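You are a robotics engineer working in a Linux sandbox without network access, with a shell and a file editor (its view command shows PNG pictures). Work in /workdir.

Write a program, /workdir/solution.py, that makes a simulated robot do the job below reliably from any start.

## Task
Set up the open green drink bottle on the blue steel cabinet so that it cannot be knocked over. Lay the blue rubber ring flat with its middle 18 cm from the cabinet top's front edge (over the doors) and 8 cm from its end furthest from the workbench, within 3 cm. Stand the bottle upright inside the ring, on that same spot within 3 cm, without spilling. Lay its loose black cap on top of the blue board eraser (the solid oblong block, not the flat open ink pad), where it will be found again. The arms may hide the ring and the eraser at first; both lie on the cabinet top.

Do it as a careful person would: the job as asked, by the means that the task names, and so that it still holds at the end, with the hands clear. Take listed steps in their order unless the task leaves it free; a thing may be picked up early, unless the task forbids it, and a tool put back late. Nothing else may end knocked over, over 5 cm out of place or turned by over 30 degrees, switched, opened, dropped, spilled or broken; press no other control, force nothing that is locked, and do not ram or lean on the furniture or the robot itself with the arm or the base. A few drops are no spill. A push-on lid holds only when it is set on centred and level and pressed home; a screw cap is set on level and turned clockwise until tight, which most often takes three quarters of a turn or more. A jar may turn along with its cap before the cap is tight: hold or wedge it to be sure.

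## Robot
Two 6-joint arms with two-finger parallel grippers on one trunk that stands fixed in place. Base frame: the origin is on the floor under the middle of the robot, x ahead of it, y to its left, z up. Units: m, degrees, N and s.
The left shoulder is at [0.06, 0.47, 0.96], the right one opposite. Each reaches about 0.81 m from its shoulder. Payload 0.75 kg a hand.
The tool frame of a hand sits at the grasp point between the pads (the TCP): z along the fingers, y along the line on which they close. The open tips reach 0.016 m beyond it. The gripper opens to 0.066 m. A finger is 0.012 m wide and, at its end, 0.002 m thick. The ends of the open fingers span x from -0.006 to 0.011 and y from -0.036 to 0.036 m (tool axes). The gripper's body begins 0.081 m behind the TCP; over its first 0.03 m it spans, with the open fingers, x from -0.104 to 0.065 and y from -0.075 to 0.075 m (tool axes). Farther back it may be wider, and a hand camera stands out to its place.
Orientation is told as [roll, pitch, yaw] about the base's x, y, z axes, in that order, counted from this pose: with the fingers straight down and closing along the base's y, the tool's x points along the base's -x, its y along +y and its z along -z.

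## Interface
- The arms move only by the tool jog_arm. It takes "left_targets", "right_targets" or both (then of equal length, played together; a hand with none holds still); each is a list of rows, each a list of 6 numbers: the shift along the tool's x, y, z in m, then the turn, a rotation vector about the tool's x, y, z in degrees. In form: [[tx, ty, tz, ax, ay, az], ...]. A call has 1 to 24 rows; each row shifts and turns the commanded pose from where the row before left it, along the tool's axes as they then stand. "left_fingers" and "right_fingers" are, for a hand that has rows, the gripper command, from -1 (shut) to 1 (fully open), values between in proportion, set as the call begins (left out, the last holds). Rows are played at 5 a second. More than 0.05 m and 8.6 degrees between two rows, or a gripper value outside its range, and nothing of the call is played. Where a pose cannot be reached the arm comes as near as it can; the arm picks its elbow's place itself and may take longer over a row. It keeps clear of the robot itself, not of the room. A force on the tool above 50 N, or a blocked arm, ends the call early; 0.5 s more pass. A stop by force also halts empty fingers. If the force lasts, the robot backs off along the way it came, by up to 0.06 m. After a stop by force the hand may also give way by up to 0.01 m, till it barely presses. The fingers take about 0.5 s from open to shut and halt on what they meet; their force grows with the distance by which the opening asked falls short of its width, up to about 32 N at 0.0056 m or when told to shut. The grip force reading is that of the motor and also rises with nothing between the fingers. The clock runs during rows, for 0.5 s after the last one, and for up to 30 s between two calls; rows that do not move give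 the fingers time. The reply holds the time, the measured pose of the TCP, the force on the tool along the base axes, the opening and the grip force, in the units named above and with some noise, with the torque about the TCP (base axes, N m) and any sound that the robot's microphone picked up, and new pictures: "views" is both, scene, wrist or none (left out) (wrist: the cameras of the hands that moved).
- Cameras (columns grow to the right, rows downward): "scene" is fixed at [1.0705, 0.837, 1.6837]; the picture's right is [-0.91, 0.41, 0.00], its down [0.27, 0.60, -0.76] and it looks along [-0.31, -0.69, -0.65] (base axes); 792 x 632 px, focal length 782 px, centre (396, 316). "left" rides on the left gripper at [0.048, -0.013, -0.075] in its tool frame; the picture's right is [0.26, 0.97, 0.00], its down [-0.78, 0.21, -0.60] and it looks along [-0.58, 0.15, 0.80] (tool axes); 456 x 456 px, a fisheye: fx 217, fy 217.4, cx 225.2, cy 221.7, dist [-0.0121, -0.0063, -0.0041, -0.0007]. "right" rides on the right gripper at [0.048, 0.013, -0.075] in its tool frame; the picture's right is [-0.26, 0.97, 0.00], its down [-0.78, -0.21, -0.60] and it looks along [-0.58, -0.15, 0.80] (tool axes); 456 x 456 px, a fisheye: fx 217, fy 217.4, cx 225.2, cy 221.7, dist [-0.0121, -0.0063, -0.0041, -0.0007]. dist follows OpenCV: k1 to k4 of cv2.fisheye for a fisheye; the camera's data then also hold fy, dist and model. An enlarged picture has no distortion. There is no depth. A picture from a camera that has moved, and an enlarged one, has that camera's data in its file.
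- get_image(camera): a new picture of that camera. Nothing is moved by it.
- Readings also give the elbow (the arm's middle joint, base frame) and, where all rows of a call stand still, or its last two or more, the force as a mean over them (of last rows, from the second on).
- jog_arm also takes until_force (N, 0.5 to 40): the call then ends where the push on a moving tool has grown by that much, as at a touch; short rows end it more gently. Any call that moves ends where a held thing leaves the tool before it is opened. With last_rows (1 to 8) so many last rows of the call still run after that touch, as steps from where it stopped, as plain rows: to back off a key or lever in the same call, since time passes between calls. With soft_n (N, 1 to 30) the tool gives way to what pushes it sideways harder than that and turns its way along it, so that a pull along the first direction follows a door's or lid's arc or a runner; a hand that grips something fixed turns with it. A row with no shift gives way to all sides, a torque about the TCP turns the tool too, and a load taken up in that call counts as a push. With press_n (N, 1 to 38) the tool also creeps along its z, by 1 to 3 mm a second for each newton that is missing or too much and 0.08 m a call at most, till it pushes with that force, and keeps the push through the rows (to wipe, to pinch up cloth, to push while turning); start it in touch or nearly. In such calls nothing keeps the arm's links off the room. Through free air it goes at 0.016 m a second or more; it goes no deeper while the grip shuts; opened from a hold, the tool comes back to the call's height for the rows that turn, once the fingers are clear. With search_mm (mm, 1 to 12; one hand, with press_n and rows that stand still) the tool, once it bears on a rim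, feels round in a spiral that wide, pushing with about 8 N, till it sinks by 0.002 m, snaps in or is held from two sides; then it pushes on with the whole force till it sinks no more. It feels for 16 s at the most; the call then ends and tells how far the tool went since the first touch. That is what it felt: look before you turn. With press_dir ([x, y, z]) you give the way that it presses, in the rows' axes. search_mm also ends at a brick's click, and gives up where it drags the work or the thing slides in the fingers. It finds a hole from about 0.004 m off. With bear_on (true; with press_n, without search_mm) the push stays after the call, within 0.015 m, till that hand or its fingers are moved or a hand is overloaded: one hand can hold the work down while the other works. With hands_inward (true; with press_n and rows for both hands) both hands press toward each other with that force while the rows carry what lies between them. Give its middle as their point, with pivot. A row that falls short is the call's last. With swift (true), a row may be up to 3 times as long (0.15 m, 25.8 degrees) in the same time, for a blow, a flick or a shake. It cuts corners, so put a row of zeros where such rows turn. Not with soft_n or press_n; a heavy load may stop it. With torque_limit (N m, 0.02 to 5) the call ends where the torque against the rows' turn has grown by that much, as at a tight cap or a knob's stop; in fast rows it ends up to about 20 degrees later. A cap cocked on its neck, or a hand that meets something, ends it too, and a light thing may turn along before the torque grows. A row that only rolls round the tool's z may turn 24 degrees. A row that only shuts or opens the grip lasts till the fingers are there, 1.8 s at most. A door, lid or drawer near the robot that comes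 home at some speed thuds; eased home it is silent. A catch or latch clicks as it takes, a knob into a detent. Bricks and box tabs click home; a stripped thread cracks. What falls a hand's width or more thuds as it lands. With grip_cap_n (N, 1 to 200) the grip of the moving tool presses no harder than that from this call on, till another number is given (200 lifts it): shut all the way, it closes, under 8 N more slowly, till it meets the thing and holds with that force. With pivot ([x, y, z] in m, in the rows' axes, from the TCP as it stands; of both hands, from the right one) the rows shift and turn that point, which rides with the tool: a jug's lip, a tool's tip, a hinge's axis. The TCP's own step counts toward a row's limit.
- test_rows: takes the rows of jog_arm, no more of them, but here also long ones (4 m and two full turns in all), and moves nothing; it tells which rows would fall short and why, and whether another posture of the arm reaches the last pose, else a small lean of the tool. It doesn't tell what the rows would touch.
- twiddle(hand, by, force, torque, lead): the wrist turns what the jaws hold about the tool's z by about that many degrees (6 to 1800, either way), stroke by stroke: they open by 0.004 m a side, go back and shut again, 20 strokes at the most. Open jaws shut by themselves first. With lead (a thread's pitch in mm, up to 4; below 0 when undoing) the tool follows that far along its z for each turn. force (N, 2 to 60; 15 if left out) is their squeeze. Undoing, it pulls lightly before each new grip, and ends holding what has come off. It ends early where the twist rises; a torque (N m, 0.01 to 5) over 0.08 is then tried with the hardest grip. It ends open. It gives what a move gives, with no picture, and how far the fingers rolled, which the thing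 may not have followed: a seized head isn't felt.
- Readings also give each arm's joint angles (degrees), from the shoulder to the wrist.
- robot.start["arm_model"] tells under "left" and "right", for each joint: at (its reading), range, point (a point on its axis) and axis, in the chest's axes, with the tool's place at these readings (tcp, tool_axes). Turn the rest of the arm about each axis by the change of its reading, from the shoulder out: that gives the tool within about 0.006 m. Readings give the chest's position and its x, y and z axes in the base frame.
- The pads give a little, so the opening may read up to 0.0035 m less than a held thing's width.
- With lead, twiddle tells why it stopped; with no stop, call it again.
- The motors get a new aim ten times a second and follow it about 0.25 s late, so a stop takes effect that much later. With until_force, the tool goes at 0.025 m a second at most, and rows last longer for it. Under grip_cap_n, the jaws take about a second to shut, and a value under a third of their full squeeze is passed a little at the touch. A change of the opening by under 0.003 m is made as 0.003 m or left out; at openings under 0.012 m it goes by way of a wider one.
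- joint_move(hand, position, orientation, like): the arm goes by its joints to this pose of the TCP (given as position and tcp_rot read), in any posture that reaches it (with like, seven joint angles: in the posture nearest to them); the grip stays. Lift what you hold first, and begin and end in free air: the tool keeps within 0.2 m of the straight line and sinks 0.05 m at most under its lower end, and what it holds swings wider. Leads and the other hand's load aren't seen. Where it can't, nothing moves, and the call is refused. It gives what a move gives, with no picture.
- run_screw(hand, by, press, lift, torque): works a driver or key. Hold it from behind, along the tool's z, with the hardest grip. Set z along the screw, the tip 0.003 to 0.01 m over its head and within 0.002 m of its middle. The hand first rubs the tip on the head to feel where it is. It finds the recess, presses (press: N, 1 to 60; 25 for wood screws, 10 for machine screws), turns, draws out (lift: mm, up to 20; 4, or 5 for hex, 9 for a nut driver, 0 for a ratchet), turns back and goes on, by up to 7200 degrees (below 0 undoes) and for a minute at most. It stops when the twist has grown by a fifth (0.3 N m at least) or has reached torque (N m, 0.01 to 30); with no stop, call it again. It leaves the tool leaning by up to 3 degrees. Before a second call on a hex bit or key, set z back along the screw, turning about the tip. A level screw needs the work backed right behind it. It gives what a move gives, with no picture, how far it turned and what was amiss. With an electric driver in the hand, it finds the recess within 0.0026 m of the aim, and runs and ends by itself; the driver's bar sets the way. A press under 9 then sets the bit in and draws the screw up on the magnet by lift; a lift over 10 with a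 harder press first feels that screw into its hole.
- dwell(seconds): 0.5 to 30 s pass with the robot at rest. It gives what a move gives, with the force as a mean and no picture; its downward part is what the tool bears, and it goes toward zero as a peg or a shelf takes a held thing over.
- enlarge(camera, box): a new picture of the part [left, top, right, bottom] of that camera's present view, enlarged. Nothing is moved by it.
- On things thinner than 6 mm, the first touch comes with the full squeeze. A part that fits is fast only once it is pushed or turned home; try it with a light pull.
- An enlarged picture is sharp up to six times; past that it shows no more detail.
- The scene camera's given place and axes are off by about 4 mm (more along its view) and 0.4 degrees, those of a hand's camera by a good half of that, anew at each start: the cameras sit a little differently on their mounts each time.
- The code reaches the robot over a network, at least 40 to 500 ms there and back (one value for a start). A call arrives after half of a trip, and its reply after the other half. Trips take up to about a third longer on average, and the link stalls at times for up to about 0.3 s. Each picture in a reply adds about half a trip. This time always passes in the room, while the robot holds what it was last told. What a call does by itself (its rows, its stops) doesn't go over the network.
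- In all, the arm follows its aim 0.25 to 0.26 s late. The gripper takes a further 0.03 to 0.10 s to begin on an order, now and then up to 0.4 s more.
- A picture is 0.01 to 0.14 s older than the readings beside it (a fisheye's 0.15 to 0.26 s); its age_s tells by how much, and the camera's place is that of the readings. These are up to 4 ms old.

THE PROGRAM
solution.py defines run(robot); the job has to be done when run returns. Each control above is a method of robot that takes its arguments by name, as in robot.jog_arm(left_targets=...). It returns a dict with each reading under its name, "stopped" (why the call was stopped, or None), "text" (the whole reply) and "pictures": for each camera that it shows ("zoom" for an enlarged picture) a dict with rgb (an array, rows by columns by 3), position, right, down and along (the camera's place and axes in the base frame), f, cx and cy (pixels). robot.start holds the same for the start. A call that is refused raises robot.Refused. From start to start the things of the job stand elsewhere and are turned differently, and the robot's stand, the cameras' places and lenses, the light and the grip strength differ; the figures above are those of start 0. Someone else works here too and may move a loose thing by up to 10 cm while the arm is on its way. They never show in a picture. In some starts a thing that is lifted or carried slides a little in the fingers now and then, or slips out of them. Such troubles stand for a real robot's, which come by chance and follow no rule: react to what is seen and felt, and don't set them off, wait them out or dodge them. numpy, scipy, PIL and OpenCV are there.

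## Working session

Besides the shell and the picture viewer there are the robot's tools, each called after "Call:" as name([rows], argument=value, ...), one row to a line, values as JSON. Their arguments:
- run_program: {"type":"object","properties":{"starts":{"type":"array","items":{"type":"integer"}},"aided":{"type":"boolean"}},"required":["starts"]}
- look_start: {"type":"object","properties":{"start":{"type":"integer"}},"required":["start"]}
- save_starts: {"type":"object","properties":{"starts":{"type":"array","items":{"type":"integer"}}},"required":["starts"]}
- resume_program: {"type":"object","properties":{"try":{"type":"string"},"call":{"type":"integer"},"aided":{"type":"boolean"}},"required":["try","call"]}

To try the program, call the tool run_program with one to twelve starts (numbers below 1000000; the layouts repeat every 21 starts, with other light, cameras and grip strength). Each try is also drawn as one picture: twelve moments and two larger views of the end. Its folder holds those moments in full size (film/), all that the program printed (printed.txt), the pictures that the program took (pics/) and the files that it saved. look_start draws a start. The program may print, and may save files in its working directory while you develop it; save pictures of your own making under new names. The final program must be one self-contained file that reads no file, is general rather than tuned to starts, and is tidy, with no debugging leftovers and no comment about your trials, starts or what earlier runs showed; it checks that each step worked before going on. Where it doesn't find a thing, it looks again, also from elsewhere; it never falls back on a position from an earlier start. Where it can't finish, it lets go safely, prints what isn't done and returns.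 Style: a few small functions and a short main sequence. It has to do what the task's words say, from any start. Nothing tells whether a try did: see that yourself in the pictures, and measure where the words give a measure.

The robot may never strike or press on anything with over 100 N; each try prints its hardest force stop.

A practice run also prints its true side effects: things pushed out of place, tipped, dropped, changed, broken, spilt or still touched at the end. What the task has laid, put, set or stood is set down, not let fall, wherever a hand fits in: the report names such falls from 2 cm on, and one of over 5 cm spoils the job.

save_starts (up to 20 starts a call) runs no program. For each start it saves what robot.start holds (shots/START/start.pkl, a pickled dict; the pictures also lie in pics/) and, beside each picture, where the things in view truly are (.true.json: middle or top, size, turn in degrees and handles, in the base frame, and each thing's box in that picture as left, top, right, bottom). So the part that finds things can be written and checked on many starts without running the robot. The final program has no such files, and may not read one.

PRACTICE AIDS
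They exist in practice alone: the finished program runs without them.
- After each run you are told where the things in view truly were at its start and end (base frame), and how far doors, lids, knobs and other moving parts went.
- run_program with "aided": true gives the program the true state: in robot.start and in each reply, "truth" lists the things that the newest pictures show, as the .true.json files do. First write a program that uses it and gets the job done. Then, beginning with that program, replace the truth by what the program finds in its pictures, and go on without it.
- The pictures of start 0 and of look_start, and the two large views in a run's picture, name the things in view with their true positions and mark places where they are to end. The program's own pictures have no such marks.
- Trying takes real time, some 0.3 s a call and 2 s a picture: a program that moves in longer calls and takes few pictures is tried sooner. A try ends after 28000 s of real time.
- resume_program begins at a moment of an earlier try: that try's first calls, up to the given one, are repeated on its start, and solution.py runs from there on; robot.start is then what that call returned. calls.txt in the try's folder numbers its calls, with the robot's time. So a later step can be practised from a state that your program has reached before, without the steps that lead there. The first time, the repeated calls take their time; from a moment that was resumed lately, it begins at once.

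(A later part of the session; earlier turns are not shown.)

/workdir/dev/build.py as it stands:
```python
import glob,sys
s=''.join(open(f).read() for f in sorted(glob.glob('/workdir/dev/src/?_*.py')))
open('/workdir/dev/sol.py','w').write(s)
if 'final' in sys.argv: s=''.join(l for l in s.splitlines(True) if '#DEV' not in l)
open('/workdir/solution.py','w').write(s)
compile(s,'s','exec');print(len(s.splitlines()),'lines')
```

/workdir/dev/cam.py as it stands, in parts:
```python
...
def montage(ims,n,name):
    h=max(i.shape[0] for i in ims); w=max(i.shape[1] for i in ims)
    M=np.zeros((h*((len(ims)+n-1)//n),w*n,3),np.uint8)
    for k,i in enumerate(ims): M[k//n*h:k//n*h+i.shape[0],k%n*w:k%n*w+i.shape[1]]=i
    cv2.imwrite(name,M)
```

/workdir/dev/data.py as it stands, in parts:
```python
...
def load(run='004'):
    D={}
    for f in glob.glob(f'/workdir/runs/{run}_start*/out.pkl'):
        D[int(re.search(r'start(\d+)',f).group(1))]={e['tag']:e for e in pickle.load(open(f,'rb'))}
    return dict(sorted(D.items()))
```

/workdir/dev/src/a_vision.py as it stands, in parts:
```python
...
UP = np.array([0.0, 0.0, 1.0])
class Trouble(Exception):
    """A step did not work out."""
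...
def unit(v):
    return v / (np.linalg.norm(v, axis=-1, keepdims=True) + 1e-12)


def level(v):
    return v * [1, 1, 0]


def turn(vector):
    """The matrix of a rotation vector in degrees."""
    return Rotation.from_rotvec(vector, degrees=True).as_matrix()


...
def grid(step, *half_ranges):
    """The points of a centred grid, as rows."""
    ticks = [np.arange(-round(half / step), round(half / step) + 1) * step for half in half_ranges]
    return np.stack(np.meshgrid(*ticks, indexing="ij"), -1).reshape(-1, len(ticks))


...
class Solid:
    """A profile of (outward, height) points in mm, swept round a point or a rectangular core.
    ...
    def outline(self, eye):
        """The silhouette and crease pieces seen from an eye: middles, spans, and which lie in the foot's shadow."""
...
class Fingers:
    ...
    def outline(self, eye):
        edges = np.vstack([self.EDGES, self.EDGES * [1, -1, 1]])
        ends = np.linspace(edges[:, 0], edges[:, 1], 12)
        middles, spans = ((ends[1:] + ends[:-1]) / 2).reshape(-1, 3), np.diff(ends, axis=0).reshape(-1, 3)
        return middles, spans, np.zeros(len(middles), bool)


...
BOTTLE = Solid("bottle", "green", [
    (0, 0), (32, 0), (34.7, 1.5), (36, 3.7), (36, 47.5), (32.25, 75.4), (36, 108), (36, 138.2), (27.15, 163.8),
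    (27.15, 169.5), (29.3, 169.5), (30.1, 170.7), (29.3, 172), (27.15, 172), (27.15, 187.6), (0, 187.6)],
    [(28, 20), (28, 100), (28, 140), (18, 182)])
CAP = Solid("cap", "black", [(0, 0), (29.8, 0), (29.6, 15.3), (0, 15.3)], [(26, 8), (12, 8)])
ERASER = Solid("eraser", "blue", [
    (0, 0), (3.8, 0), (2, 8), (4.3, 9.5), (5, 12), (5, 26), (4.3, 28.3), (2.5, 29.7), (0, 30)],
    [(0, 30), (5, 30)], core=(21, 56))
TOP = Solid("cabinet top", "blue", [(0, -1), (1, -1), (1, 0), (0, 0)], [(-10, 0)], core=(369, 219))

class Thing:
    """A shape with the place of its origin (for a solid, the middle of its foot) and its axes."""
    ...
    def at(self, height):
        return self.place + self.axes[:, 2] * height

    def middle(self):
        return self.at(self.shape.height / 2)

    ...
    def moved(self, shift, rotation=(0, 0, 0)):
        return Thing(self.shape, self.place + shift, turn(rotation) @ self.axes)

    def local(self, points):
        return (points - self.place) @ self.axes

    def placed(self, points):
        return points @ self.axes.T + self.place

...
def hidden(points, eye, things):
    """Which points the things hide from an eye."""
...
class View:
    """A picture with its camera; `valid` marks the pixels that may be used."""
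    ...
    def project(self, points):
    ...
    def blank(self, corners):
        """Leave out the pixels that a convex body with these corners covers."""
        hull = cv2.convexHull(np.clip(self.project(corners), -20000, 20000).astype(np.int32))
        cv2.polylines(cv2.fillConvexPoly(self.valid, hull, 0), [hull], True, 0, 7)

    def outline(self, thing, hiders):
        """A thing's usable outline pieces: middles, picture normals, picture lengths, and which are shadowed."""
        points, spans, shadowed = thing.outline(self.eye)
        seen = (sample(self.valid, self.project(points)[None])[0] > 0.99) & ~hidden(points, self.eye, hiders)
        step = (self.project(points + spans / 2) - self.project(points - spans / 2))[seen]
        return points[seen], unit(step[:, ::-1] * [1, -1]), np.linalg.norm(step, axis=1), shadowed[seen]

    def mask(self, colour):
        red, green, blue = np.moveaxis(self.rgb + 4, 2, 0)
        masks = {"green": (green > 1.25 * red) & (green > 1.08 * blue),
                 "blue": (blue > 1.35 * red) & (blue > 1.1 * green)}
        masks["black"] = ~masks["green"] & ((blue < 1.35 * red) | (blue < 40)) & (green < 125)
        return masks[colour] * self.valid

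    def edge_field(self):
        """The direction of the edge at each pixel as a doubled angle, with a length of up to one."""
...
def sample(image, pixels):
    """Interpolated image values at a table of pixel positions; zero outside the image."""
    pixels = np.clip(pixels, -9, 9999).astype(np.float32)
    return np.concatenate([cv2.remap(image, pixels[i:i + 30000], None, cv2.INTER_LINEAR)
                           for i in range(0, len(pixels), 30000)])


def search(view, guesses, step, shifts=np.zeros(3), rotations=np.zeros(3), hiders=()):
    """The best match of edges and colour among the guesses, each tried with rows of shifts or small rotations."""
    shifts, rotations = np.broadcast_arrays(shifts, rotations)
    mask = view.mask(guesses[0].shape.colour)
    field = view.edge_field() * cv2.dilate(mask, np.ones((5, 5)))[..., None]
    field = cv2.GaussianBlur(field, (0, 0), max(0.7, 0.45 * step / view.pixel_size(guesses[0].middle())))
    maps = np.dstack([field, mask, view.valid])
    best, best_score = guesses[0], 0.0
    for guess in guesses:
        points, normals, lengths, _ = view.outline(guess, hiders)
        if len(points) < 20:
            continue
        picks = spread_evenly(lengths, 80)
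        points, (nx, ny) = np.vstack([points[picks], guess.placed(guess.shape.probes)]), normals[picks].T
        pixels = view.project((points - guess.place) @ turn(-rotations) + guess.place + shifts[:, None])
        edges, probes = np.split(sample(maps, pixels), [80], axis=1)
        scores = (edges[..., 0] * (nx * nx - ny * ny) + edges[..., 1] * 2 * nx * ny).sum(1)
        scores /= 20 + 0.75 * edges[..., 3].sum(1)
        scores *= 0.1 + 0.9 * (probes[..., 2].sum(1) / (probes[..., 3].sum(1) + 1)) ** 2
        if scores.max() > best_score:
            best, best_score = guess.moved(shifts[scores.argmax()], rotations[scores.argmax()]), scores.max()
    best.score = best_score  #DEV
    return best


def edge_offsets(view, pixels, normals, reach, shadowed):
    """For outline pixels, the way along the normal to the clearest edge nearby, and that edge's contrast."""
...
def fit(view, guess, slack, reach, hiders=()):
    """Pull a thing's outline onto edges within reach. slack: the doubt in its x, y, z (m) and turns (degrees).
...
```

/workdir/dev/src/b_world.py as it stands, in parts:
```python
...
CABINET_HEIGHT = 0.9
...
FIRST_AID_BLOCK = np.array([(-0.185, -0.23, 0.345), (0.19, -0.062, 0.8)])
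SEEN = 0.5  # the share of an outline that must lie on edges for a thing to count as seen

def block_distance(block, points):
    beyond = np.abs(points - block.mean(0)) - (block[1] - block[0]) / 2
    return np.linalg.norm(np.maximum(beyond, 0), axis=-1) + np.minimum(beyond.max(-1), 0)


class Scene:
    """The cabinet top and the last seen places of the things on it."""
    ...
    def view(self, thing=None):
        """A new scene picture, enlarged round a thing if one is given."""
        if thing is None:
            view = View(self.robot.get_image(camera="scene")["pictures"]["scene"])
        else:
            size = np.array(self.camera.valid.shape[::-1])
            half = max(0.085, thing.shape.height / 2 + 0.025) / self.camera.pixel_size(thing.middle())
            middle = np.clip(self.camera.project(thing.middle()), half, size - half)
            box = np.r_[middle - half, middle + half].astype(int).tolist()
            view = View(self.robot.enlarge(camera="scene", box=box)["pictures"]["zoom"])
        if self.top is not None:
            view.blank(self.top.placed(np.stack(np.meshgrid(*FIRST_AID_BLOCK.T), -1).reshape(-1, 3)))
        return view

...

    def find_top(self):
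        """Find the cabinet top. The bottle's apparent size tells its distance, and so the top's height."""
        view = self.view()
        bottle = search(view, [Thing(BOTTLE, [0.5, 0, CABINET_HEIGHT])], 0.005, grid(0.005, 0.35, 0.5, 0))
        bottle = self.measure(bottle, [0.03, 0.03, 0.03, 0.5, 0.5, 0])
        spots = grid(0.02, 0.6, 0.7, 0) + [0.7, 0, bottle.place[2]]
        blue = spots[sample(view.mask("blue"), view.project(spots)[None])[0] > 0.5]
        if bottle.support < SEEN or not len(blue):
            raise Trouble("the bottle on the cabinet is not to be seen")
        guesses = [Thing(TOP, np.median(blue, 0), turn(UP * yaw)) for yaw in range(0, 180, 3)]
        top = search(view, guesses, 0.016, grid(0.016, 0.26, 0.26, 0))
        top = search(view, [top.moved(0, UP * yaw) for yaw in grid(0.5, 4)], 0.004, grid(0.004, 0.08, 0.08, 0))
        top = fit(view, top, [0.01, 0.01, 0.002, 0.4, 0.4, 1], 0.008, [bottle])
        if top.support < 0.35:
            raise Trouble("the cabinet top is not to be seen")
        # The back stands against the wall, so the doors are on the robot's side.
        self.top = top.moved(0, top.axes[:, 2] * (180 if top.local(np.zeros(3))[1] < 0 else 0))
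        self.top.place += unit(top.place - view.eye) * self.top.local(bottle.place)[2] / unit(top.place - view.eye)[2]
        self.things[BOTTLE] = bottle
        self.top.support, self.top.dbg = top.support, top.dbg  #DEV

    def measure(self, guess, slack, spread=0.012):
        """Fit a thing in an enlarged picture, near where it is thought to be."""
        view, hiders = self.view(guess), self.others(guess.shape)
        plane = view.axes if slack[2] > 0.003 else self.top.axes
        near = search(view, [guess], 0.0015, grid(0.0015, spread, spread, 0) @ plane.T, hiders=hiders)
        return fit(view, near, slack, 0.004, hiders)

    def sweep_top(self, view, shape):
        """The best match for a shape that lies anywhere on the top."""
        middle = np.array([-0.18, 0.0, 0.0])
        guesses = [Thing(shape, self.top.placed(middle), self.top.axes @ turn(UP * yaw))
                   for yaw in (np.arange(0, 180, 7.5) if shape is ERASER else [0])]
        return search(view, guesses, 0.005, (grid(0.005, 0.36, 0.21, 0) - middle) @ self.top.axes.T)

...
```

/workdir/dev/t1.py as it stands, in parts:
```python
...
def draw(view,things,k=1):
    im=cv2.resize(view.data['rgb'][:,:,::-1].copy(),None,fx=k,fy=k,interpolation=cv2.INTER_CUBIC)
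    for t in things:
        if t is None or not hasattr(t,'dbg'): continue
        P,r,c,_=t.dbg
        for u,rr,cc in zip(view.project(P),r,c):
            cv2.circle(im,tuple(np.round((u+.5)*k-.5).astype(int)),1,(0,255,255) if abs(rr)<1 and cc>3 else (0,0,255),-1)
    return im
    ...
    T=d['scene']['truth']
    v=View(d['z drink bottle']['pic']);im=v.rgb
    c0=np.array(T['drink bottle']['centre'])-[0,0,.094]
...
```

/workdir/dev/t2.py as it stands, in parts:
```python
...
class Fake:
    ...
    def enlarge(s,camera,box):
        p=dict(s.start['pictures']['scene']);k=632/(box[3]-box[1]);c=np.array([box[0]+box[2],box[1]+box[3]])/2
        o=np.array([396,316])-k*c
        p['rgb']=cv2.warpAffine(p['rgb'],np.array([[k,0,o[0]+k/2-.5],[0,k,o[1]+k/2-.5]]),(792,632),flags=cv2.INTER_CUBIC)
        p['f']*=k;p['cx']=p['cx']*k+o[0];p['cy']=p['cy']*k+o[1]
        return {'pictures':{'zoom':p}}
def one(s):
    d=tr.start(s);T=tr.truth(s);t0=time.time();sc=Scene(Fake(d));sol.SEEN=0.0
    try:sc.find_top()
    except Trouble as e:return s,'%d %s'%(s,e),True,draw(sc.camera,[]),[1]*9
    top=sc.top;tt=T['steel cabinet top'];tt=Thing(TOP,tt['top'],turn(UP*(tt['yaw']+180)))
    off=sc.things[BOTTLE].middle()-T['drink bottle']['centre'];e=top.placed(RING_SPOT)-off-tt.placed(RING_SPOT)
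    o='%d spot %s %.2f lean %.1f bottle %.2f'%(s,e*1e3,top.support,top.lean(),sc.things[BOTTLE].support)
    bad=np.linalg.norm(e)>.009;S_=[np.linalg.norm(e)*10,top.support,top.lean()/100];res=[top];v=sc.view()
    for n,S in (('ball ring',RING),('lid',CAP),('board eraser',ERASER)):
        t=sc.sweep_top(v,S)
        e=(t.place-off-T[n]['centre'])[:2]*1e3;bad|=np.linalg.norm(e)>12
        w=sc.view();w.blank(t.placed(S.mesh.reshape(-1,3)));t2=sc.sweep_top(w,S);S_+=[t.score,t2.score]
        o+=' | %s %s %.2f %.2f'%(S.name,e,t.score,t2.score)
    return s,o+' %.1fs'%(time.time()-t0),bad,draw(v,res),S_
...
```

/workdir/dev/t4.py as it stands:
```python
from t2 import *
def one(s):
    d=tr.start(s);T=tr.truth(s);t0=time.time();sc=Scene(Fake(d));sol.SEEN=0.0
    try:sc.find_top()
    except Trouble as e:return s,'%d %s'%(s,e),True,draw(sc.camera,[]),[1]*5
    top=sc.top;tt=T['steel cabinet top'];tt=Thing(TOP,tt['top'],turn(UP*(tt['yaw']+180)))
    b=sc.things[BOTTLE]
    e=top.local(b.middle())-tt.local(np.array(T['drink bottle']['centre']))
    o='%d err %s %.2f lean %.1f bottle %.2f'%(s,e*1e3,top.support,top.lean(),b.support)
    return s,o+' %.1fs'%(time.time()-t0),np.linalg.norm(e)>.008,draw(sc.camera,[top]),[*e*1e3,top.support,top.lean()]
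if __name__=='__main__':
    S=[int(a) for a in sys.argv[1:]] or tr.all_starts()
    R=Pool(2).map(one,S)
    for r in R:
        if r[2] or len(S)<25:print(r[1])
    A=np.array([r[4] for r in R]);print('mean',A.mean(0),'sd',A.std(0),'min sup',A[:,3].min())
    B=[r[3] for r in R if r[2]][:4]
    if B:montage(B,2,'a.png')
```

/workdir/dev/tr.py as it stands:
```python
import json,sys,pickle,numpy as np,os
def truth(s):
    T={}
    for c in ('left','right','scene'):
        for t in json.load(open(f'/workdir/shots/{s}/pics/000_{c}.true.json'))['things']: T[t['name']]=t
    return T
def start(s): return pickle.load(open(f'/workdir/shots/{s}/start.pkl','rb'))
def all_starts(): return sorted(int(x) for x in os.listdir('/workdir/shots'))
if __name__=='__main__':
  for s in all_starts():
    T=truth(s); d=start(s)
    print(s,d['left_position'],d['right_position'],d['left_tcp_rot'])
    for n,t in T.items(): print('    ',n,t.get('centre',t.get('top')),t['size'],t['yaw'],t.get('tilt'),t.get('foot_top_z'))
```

View /workdir/dev/a.png

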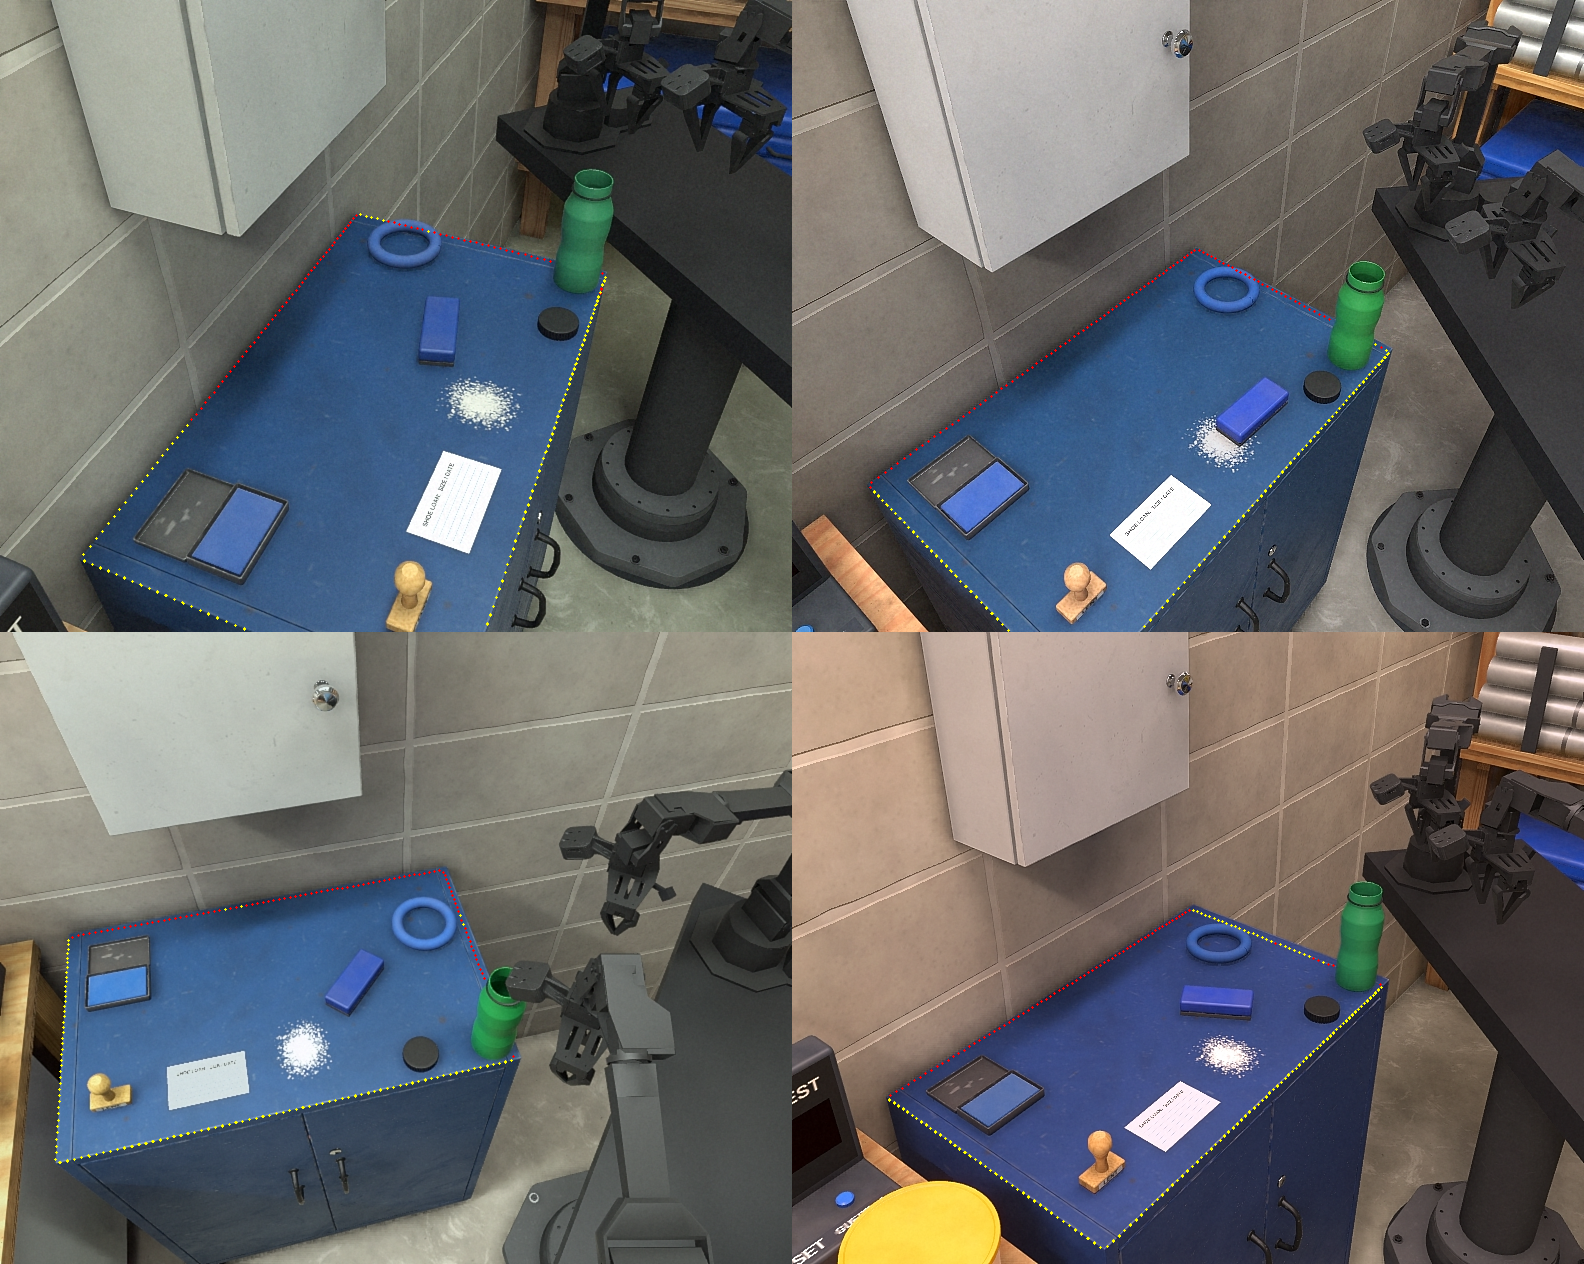

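```bash
cd /workdir/dev && python3 - <<'EOF'
s=open('src/b_world.py').read()
a=s.index('    def find_top(self):');b=s.index('    def measure(')
s=s[:a]+'''    def find_top(self):
        """Find the cabinet top as the blue oblong of its size."""
        view = self.view()
        spots = grid(0.02, 0.6, 0.7, 0) + [0.7, 0, CABINET_HEIGHT]
        blue = spots[sample(view.mask("blue"), view.project(spots)[None])[0] > 0.5]
        if not len(blue):
            raise Trouble("the cabinet is not to be seen")
        guesses = [Thing(TOP, np.median(blue, 0), turn(UP * yaw)) for yaw in range(0, 180, 3)]
        top = search(view, guesses, 0.016, grid(0.016, 0.26, 0.26, 0))
        guesses = [top.moved((top.place - view.eye) * farther, UP * yaw)
                   for yaw in grid(0.75, 3) for farther in grid(0.01, 0.03)]
        top = search(view, guesses, 0.005, grid(0.005, 0.06, 0.06, 0))
        top = fit(view, top, [0.02, 0.02, 0.02, 0.4, 0.4, 1], 0.008)
        if top.support < SEEN:
            raise Trouble("the cabinet top is not to be seen")
        # The back stands against the wall, so the doors are on the robot's side.
        self.top = top.moved(0, top.axes[:, 2] * (180 if top.local(np.zeros(3))[1] < 0 else 0))
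        self.top.support, self.top.dbg = top.support, top.dbg  #DEV

'''+s[b:]
open('src/b_world.py','w').write(s)
s=open('t4.py').read()
s=s.replace("b=sc.things[BOTTLE]","b=sc.measure(Thing(CAP,top.placed(level(tt.local(np.array(T['lid']['centre'])))),top.axes),[.01,.01,0,0,0,0],.03)").replace("T['drink bottle']['centre']","T['lid']['centre']")
open('t4.py','w').write(s)
EOF
python3 build.py; time python3 t4.py
```

```text
427 lines
8 err [12.3 -0.9  0.7] 0.76 lean 0.0 bottle 0.30 1.5s
10 err [10.5 -4.4 -0.3] 0.91 lean 0.1 bottle 0.37 1.5s
35 err [ 7.6 -6.9 -0.4] 0.81 lean 0.1 bottle 0.49 1.5s
43 err [ 6.8 -5.6 -0.4] 0.75 lean 0.1 bottle 0.28 1.3s
57 err [-26.5  -6.   -0.4] 0.87 lean 0.1 bottle 0.39 1.4s
72 err [ 8.8 -2.5 -0.4] 0.86 lean 0.1 bottle 0.32 1.5s
78 err [10.  -2.1 -0.3] 0.77 lean 0.0 bottle 0.45 1.4s
82 err [-18.4  -4.6  -0.4] 0.78 lean 0.1 bottle 0.52 1.5s
mean [ 2.8 -4.1 -0.3  0.9  0.3] sd [4.6 1.3 0.3 0.1 0.2] min sup 0.7451048533185578
real	0m59.088s
user	1m53.307s
sys	0m2.280s
```

```bash
cd /workdir/dev && python3 t4.py 57 82 8 78
```

```text
57 err [-26.5  -6.   -0.4] 0.87 lean 0.1 bottle 0.39 1.5s
82 err [-18.4  -4.6  -0.4] 0.78 lean 0.1 bottle 0.52 1.5s
8 err [12.3 -0.9  0.7] 0.76 lean 0.0 bottle 0.30 1.4s
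78 err [10.  -2.1 -0.3] 0.77 lean 0.0 bottle 0.45 1.5s
mean [-5.6 -3.4 -0.1  0.8  0.1] sd [17.1  2.   0.4  0.   0. ] min sup 0.7644740809412899
```

View /workdir/dev/a.png

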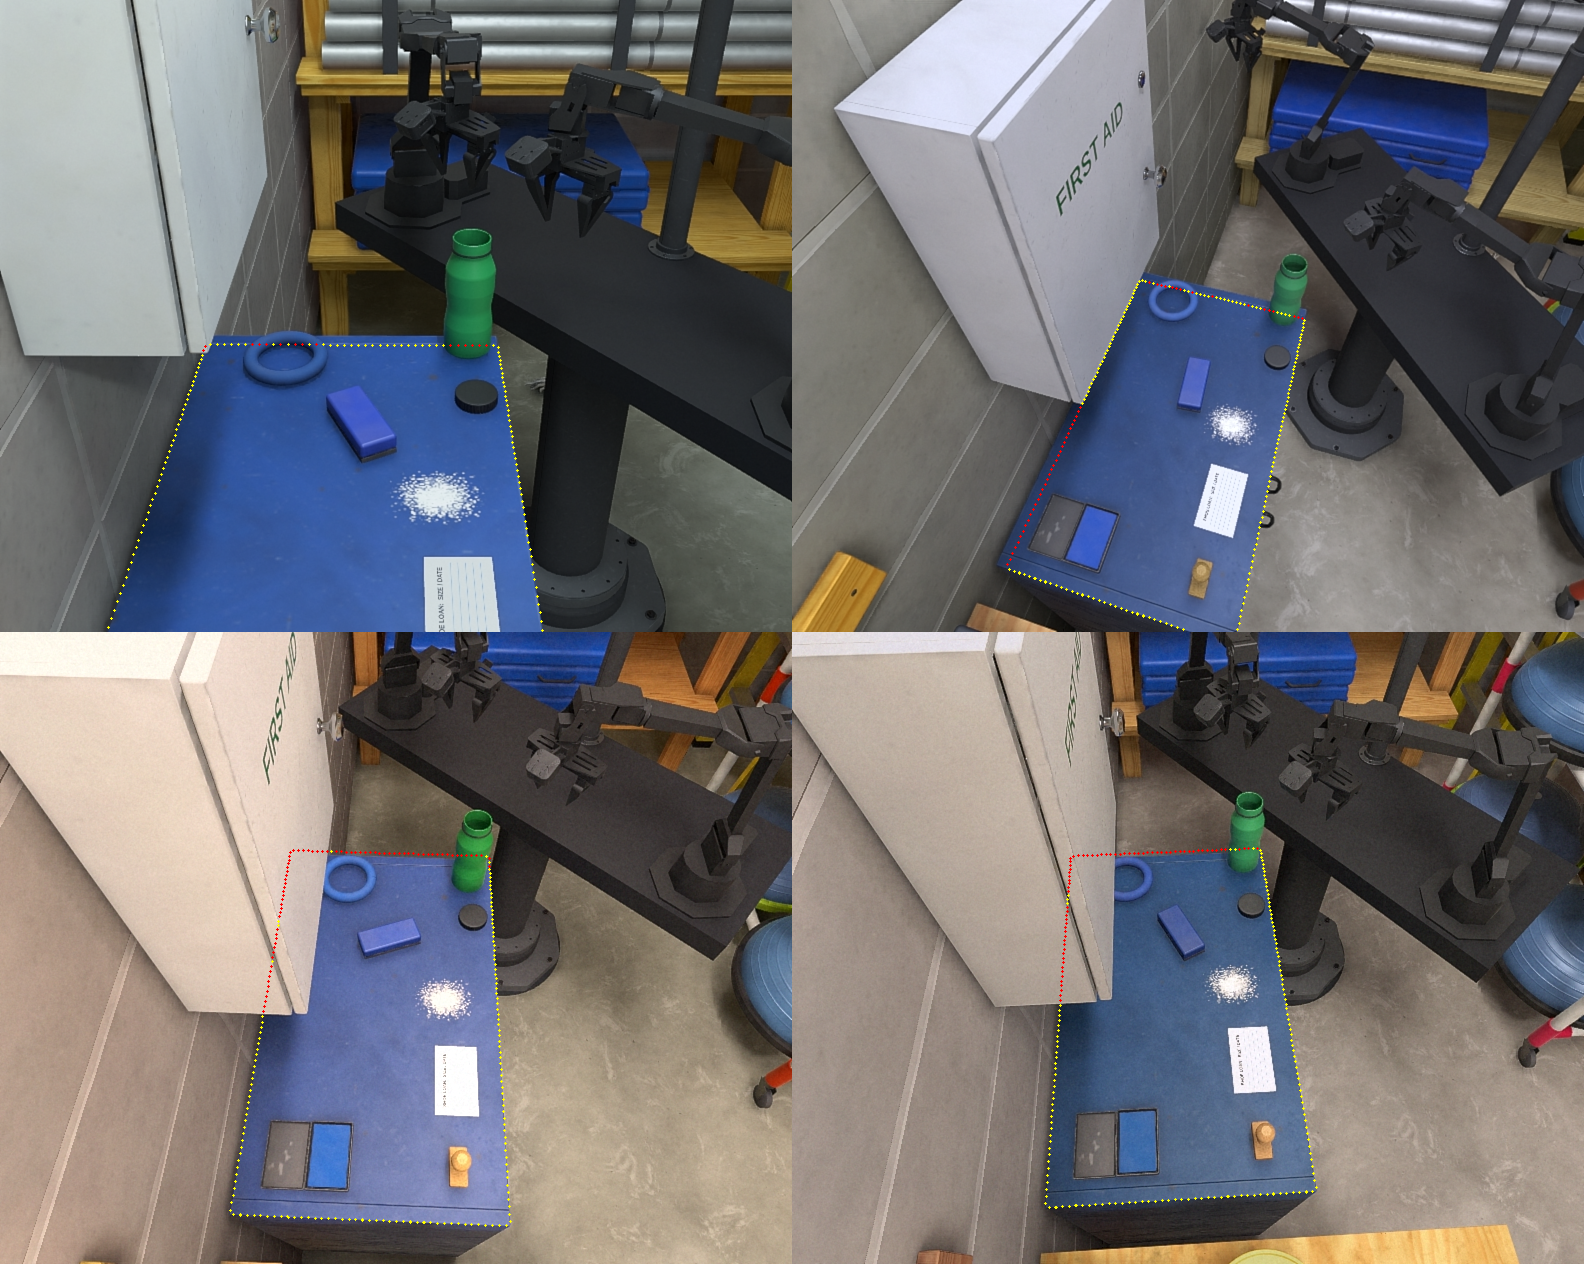

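```bash
cd /workdir/dev && cat > t5.py <<'EOF'
from t2 import *
D=load();out=[]
for s,d in D.items():
    T=d['scene']['truth'];sc=Scene(Fake({'pictures':{'scene':d['scene']['pic']}}));sc.find_top();top=sc.top
    tt=T['steel cabinet top'];tt=Thing(TOP,tt['top'],turn(UP*(tt['yaw']+180)))
    v=View(d['z drink bottle']['pic']);c=tt.local(np.array(T['drink bottle']['centre']))
    b=search(v,[Thing(BOTTLE,top.placed(level(c)))],.0015,grid(.0015,.02,.02,0)@v.axes.T);b=fit(v,b,[.03,.03,.03,2,2,0],.004)
    # true top placed by the bottle
    tp=Thing(TOP,[0,0,0],top.axes);tp.place=b.place-tp.placed(level(c))
    v=sc.view();res=[]
    for ax,sg,h,w in ((0,-1,.37,.2),(0,1,.37,.2),(1,-1,.22,.35),(1,1,.22,.35)):
        P=np.zeros((60,3));P[:,ax]=sg*h;P[:,1-ax]=np.linspace(-w,w,60);n=np.zeros(3);n[ax]=sg*.001
        u=v.project(tp.placed(P));t=unit(u[-1]-u[0]);nn=np.array([t[1],-t[0]]);k=(v.project(tp.placed(P+n))-u)@nn
        o,con=edge_offsets(v,u,np.tile(nn,(60,1)),5,np.zeros(60,bool));ok=(sample(v.valid,u[None])[0]>.99)&(con>4)
        res.append(np.median((o/k)[ok]) if ok.sum()>8 else np.nan)
    print(s,'bottle in top',(top.local(b.place)-level(c))*1e3,'%.2f'%b.support,'tilt b',np.degrees(b.axes[:2,2]),'t',np.degrees(top.axes[:2,2]),'edges',np.array(res));out.append(res)
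print(np.nanmedian(out,0))
EOF
python3 t5.py
```

```text
0 bottle in top [-15.3  -7.6 -11.4] 0.95 tilt b [0.4 0.2] t [0.  0.1] edges [-0.3  nan  0.4  4.3]
1 bottle in top [-13.4  -3.7 -13.6] 0.89 tilt b [ 0.2 -0.1] t [-0.2 -0.4] edges [1.9 5.9 2.2 5.5]
3 bottle in top [ -0.9 -13.  -15.7] 0.83 tilt b [-0.2 -0.2] t [-0.3  0.3] edges [3.1 7.4 1.  6.4]
4 bottle in top [-16.5 -13.6 -13.4] 0.98 tilt b [0.4 0.3] t [0.  0.2] edges [2.1 6.  1.4 5.8]
5 bottle in top [ -8.   -1.6 -17. ] 0.89 tilt b [ 0.  -0.4] t [-0.4 -0.2] edges [2.8 5.4 5.8 2.3]
7 bottle in top [-18.9  -8.7 -16.9] 0.95 tilt b [-0.4  0.1] t [-0.6 -0.1] edges [3.6 4.7 3.2 5.4]
8 bottle in top [ -8.4   1.3 -27.8] 0.89 tilt b [-0.5 -0.2] t [-0. -0.] edges [4.1 5.9 8.6 3.6]
10 bottle in top [  6.2 -19.1 -22.6] 0.89 tilt b [-0.1  0.5] t [-0.1  0.1] edges [4.6 5.4 4.4 3.7]
12 bottle in top [ -7.8  -6.1 -12.4] 0.90 tilt b [-0.  -0.3] t [-0.4 -0. ] edges [2.2 6.4 4.4 2.4]
13 bottle in top [-11.9  -7.4 -12.7] 0.88 tilt b [ 0.1 -0.1] t [-0.4 -0. ] edges [0.8 5.6 0.6 6.4]
15 bottle in top [-26.6   6.5 -23.4] 0.95 tilt b [ 0.  -0.3] t [-0.3 -0.4] edges [3.  8.4 9.3 0.3]
16 bottle in top [-11.4 -18.4 -13.4] 0.97 tilt b [0.4 0.4] t [0.  0.4] edges [ 2.6  7.6 -1.5  4.6]
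[2.7 5.9 2.7 4.5]
```

```bash
cd /workdir/dev && python3 - <<'EOF'
s=open('src/a_vision.py').read()
s=s.replace("core=(369, 219))","core=(373, 222.5))")
open('src/a_vision.py','w').write(s)
s=open('src/b_world.py').read()
a=s.index('        top = search(view, guesses, 0.016');b=s.index('    def measure(')
s=s[:a]+'''        top = search(view, guesses, 0.016, grid(0.016, 0.26, 0.26, 0))
        # The back stands against the wall, so the doors are on the robot's side.
        top = top.moved(0, UP * (180 if top.local(np.zeros(3))[1] < 0 else 0))
        view.blank(top.placed(block_corners(FIRST_AID_BLOCK)))
        guesses = [top.moved((top.place - view.eye) * farther, UP * yaw)
                   for yaw in grid(0.75, 3) for farther in grid(0.01, 0.03)]
        top = search(view, guesses, 0.005, grid(0.005, 0.06, 0.06, 0))
        # A seam near each end looks like an edge, so the end is put where the blue stops.
        strips = grid(0.002, 0.04, 0.16, 0).reshape(41, -1, 3) + [-TOP.core[0], 0.04, 0]
        blue = sample(view.mask("blue"), view.project(top.placed(strips))) > 0.5
        if blue[-1].any():
            top = top.moved(top.axes[:, 0] * (0.041 - 0.002 * np.median(blue[:, blue[-1]].sum(0))))
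        self.top = fit(view, top, [0.02, 0.02, 0.02, 0.4, 0.4, 1], 0.008)
        if self.top.support < SEEN:
            raise Trouble("the cabinet top is not to be seen")

'''+s[b:]
s=s.replace("np.stack(np.meshgrid(*FIRST_AID_BLOCK.T), -1).reshape(-1, 3)","block_corners(FIRST_AID_BLOCK)")
s=s.replace('''def block_distance(''','''def block_corners(block):
    return np.stack(np.meshgrid(*block.T), -1).reshape(-1, 3)


def block_distance(''')
open('src/b_world.py','w').write(s)
EOF
python3 build.py; python3 t5.py | cut -c1-50;  time python3 t4.py
```

```text
436 lines
0 bottle in top [-6.5 -3.3 -1.8] 0.94 tilt b [0.4 
1 bottle in top [-4.9 -1.7 -2.6] 0.89 tilt b [ 0.2
3 bottle in top [-1.4 -5.1 -4.7] 0.82 tilt b [-0.2
4 bottle in top [-5.9 -4.2 -3.1] 0.97 tilt b [0.4 
5 bottle in top [-2.1  1.2 -2.6] 0.88 tilt b [ 0. 
7 bottle in top [-5.9 -2.8 -4.4] 0.95 tilt b [-0.4
8 bottle in top [-3.2  1.4 -6.9] 0.88 tilt b [-0.5
10 bottle in top [-0.5 -4.4 -2.4] 0.88 tilt b [-0.
12 bottle in top [-2.6  0.5 -2.3] 0.90 tilt b [-0.
13 bottle in top [-4.3 -3.  -1.8] 0.89 tilt b [ 0.
15 bottle in top [-7.9  5.2 -6.5] 0.95 tilt b [ 0.
16 bottle in top [-4.6 -7.3 -3.2] 0.97 tilt b [0.4
[3.1 5.5 2.9 3.9]
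mean [-0.  -1.2 -0.2  1.   0.2] sd [1.3 1.2 0.3 0.  0.1] min sup 0.8554293324988519
real	0m57.536s
user	1m51.046s
sys	0m2.223s
```

```bash
cd /workdir/dev && sed -i 's/core=(373, 222.5))/core=(374.5, 223.3))/' src/a_vision.py && python3 build.py && cat > t6.py <<'EOF'
from t2 import *
def framed(view,thing):
    ends=thing.placed(ERASER.probes[1::2]);c=thing.at(.03)
    far=(ends-c)@level(c-view.eye)>0
    rays=ends[far]+np.linspace(-.01,.03,40)[:,None,None]*unit(ends[far]-c)
    return (sample(view.mask('black'),view.project(rays)).max(0)>.5).mean()
def one(s):
    d=tr.start(s);T=tr.truth(s);sc=Scene(Fake(d));sc.find_top();v=sc.view();o={}
    for k in range(2):
        t=sc.sweep_top(v,ERASER);v.blank(t.placed(ERASER.mesh.reshape(-1,3)*[2,1.5,1]))
        o[sc.top.local(t.place)[0]>.1]=(t.score,framed(sc.view(),t))
    return [s,*o.get(False,(0,0)),*o.get(True,(0,1))]
if __name__=='__main__':
    A=np.array(Pool(2).map(one,tr.all_starts()));np.set_printoptions(precision=2)
    print(A[np.argsort(-A[:,2])[:5]]);print(A[np.argsort(A[:,4])[:8]]);print(A[np.argsort(A[:,1])[:4]])
EOF
time python3 t6.py
```

```text
436 lines
[[31.    0.67  1.    0.    1.  ]
 [ 4.    0.61  0.92  0.    1.  ]
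 [14.    0.6   0.92  0.    1.  ]
 [68.    0.66  0.75  0.    1.  ]
 [57.    0.51  0.58  0.    1.  ]]
[[78.    0.67  0.    0.53  0.25]
 [39.    0.48  0.    0.52  0.42]
 [65.    0.59  0.17  0.46  0.5 ]
 [51.    0.63  0.    0.75  0.5 ]
 [82.    0.74  0.    0.8   0.5 ]
 [76.    0.7   0.    0.6   0.58]
 [33.    0.6   0.    0.79  0.67]
 [ 2.    0.63  0.    0.56  0.67]]
[[15.    0.    0.    0.    1.  ]
 [36.    0.    0.    0.    1.  ]
 [42.    0.    0.    0.    1.  ]
 [44.    0.46  0.17  0.    1.  ]]
real	4m21.403s
user	7m53.343s
sys	0m33.537s
```

```bash
cd /workdir/dev && cat > t7.py <<'EOF'
from t2 import *
def one(s):
    d=tr.start(s);T=tr.truth(s);sc=Scene(Fake(d));sc.find_top();v=sc.view();ims=[]
    for k in range(2):
        t=sc.sweep_top(v,ERASER);v.blank(t.placed(ERASER.mesh.reshape(-1,3)*[2,1.5,1]))
        z=sc.view(t);f=fit(z,t,[0]*6,.002);im=draw(z,[f]);cv2.putText(im,'%d %.2f'%(s,t.score),(90,50),0,1.5,(255,255,255),3)
        im[z.mask('black')>.5,2]=160
        ims.append(cv2.resize(im[:,80:-80],(300,300),interpolation=cv2.INTER_AREA))
    return ims
if __name__=='__main__':
    montage(sum(Pool(2).map(one,[31,4,14,78,39,51,15,36,42]),[]),6,'a.png')
EOF
time python3 t7.py
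```

```text
real	0m24.827s
user	0m44.922s
sys	0m3.238s
```

View /workdir/dev/a.png

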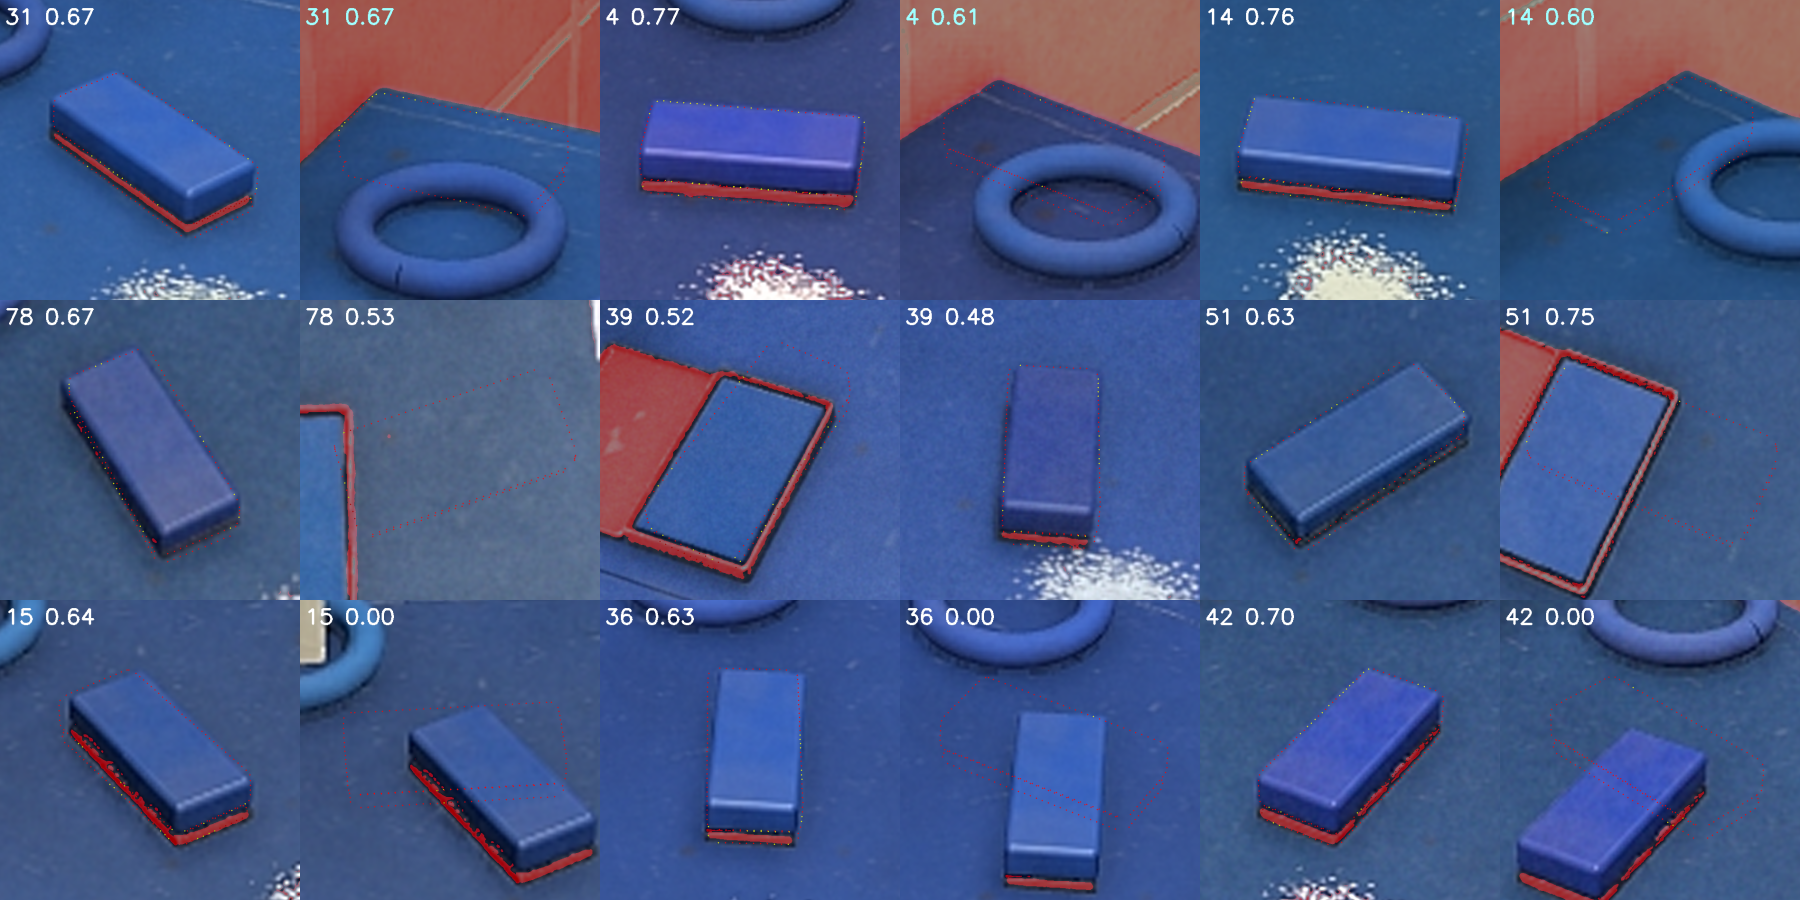

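```bash
cd /workdir/dev && python3 - <<'EOF'
s=open('src/a_vision.py').read()
s=s.replace('''    def outline(self, thing, hiders):
        """A thing's usable outline pieces: middles, picture normals, picture lengths, and which are shadowed."""
        points, spans, shadowed = thing.outline(self.eye)
        seen = (sample(self.valid, self.project(points)[None])[0] > 0.99) & ~hidden(points, self.eye, hiders)
''','''    def outline(self, thing, hiders, whole=False):
        """A thing's usable outline pieces: middles, picture normals, picture lengths, and which are shadowed."""
        points, spans, shadowed = thing.outline(self.eye)
        seen = ~hidden(points, self.eye, hiders) & (whole or sample(self.valid, self.project(points)[None])[0] > 0.99)
''')
s=s.replace("points, normals, lengths, _ = view.outline(guess, hiders)","points, normals, lengths, _ = view.outline(guess, hiders, whole=np.abs(shifts).max() > 0.1)")
open('src/a_vision.py','w').write(s)
s=open('t6.py').read()
s=s.replace("o[sc.top.local(t.place)[0]>.1]=","o[np.linalg.norm(t.middle()-T['board eraser']['centre'])>.04]=")
s=s.replace("print(A[np.argsort(A[:,4])[:8]])","print(A[np.argsort(A[:,1]-A[:,3])[:12]])")
open('t6.py','w').write(s)
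EOF
python3 build.py; time python3 t6.py
```

```text
436 lines
[[44.    0.5   0.25  0.45  0.25]
 [65.    0.59  0.17  0.46  0.5 ]
 [ 0.    0.62  0.    0.48  0.5 ]
 [ 1.    0.81  0.    0.5   0.  ]
 [ 4.    0.77  0.    0.56  0.17]]
[[39.    0.48  0.    0.52  0.42]
 [40.    0.72  0.    0.71  0.75]
 [73.    0.66  0.    0.65  0.92]
 [36.    0.63  0.    0.6   0.67]
 [17.    0.63  0.    0.61  0.67]
 [ 3.    0.75  0.    0.72  0.92]
 [38.    0.55  0.    0.52  0.67]
 [59.    0.59  0.    0.55  0.67]
 [10.    0.74  0.    0.7   0.92]
 [44.    0.5   0.25  0.45  0.25]
 [13.    0.68  0.    0.63  0.67]
 [29.    0.73  0.    0.69  0.92]]
[[39.    0.48  0.    0.52  0.42]
 [44.    0.5   0.25  0.45  0.25]
 [38.    0.55  0.    0.52  0.67]
 [34.    0.58  0.    0.47  0.  ]]
real	4m43.065s
user	8m39.178s
sys	0m36.577s
```

```bash
cd /workdir/dev && cat > t6.py <<'EOF'
from t2 import *
prof=ERASER.profile*1000
V=[Solid("eraser","blue",prof,p,core=(21,56)) for p in ([(0,30),(5,30)],[(3,30),(10,30),(17,30)],[(5,30),(20,30)],[(3,30),(15,15),(25,15)])]
def one(s):
    d=tr.start(s);T=tr.truth(s);sc=Scene(Fake(d));sc.find_top();v=sc.view();o=[s]
    tt=T['steel cabinet top'];tt=Thing(TOP,tt['top'],turn(UP*(tt['yaw']+180)))
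    pad=[n for n in T if 'pad' in n]
    f=v.edge_field();v.edge_field=lambda:f
    if not pad:return [s]+[1,0]*len(V)
    for S in V:
        for n,r in (('board eraser',.01),(pad[0],.07)):
            c=np.round(level(tt.local(np.array(T[n]['centre'])))/.005)*.005
            yaws=np.arange(0,180,7.5) if r>.02 else [round((T[n]['yaw']-T['steel cabinet top']['yaw'])/7.5)*7.5]
            o.append(search(v,[Thing(S,sc.top.placed(c),sc.top.axes@turn(UP*y)) for y in yaws],.005,grid(.005,r,r,0)@sc.top.axes.T).score)
    return o
if __name__=='__main__':
    A=np.array(Pool(2).map(one,tr.all_starts()));np.set_printoptions(precision=2)
    for k in range(len(V)):
        r=A[:,2+2*k]/A[:,1+2*k];i=np.argsort(-r)[:8];print(A[i,0],r[i],'min',np.sort(A[:,1+2*k])[:3])
EOF
time python3 t6.py
```

```text
[0 1 2 3 4 5 6 7] [0. 0. 0. 0. 0. 0. 0. 0.] min [1 1 1]
[0 1 2 3 4 5 6 7] [0. 0. 0. 0. 0. 0. 0. 0.] min [1 1 1]
[0 1 2 3 4 5 6 7] [0. 0. 0. 0. 0. 0. 0. 0.] min [1 1 1]
[0 1 2 3 4 5 6 7] [0. 0. 0. 0. 0. 0. 0. 0.] min [1 1 1]
real	0m57.233s
user	1m49.520s
sys	0m2.448s
```

```bash
cd /workdir/dev && python3 - <<'EOF'
s=open('t6.py').read()
s=s.replace("pad=[n for n in T if 'pad' in n]","pad=['pad'];T['pad']={'centre':tt.placed(np.array([.29,-.05,0]))}")
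open('t6.py','w').write(s)
EOF
time python3 t6.py
```

```text
[59. 38. 17. 60. 73. 39. 18. 13.] [1.18 1.17 1.1  1.06 1.03 1.02 1.02 1.  ] min [0.48 0.48 0.5 ]
[38. 60. 39. 17. 13. 59. 23. 18.] [0.89 0.82 0.81 0.77 0.75 0.74 0.74 0.72] min [0.48 0.48 0.5 ]
[39. 70. 27.  6. 13. 38. 10. 17.] [0.79 0.77 0.74 0.74 0.74 0.73 0.7  0.7 ] min [0.46 0.48 0.48]
[59. 38.  2. 17. 13. 76. 39. 48.] [1.11 1.04 0.99 0.98 0.97 0.97 0.96 0.93] min [0.42 0.42 0.44]
real	1m38.061s
user	3m11.261s
sys	0m2.462s
```

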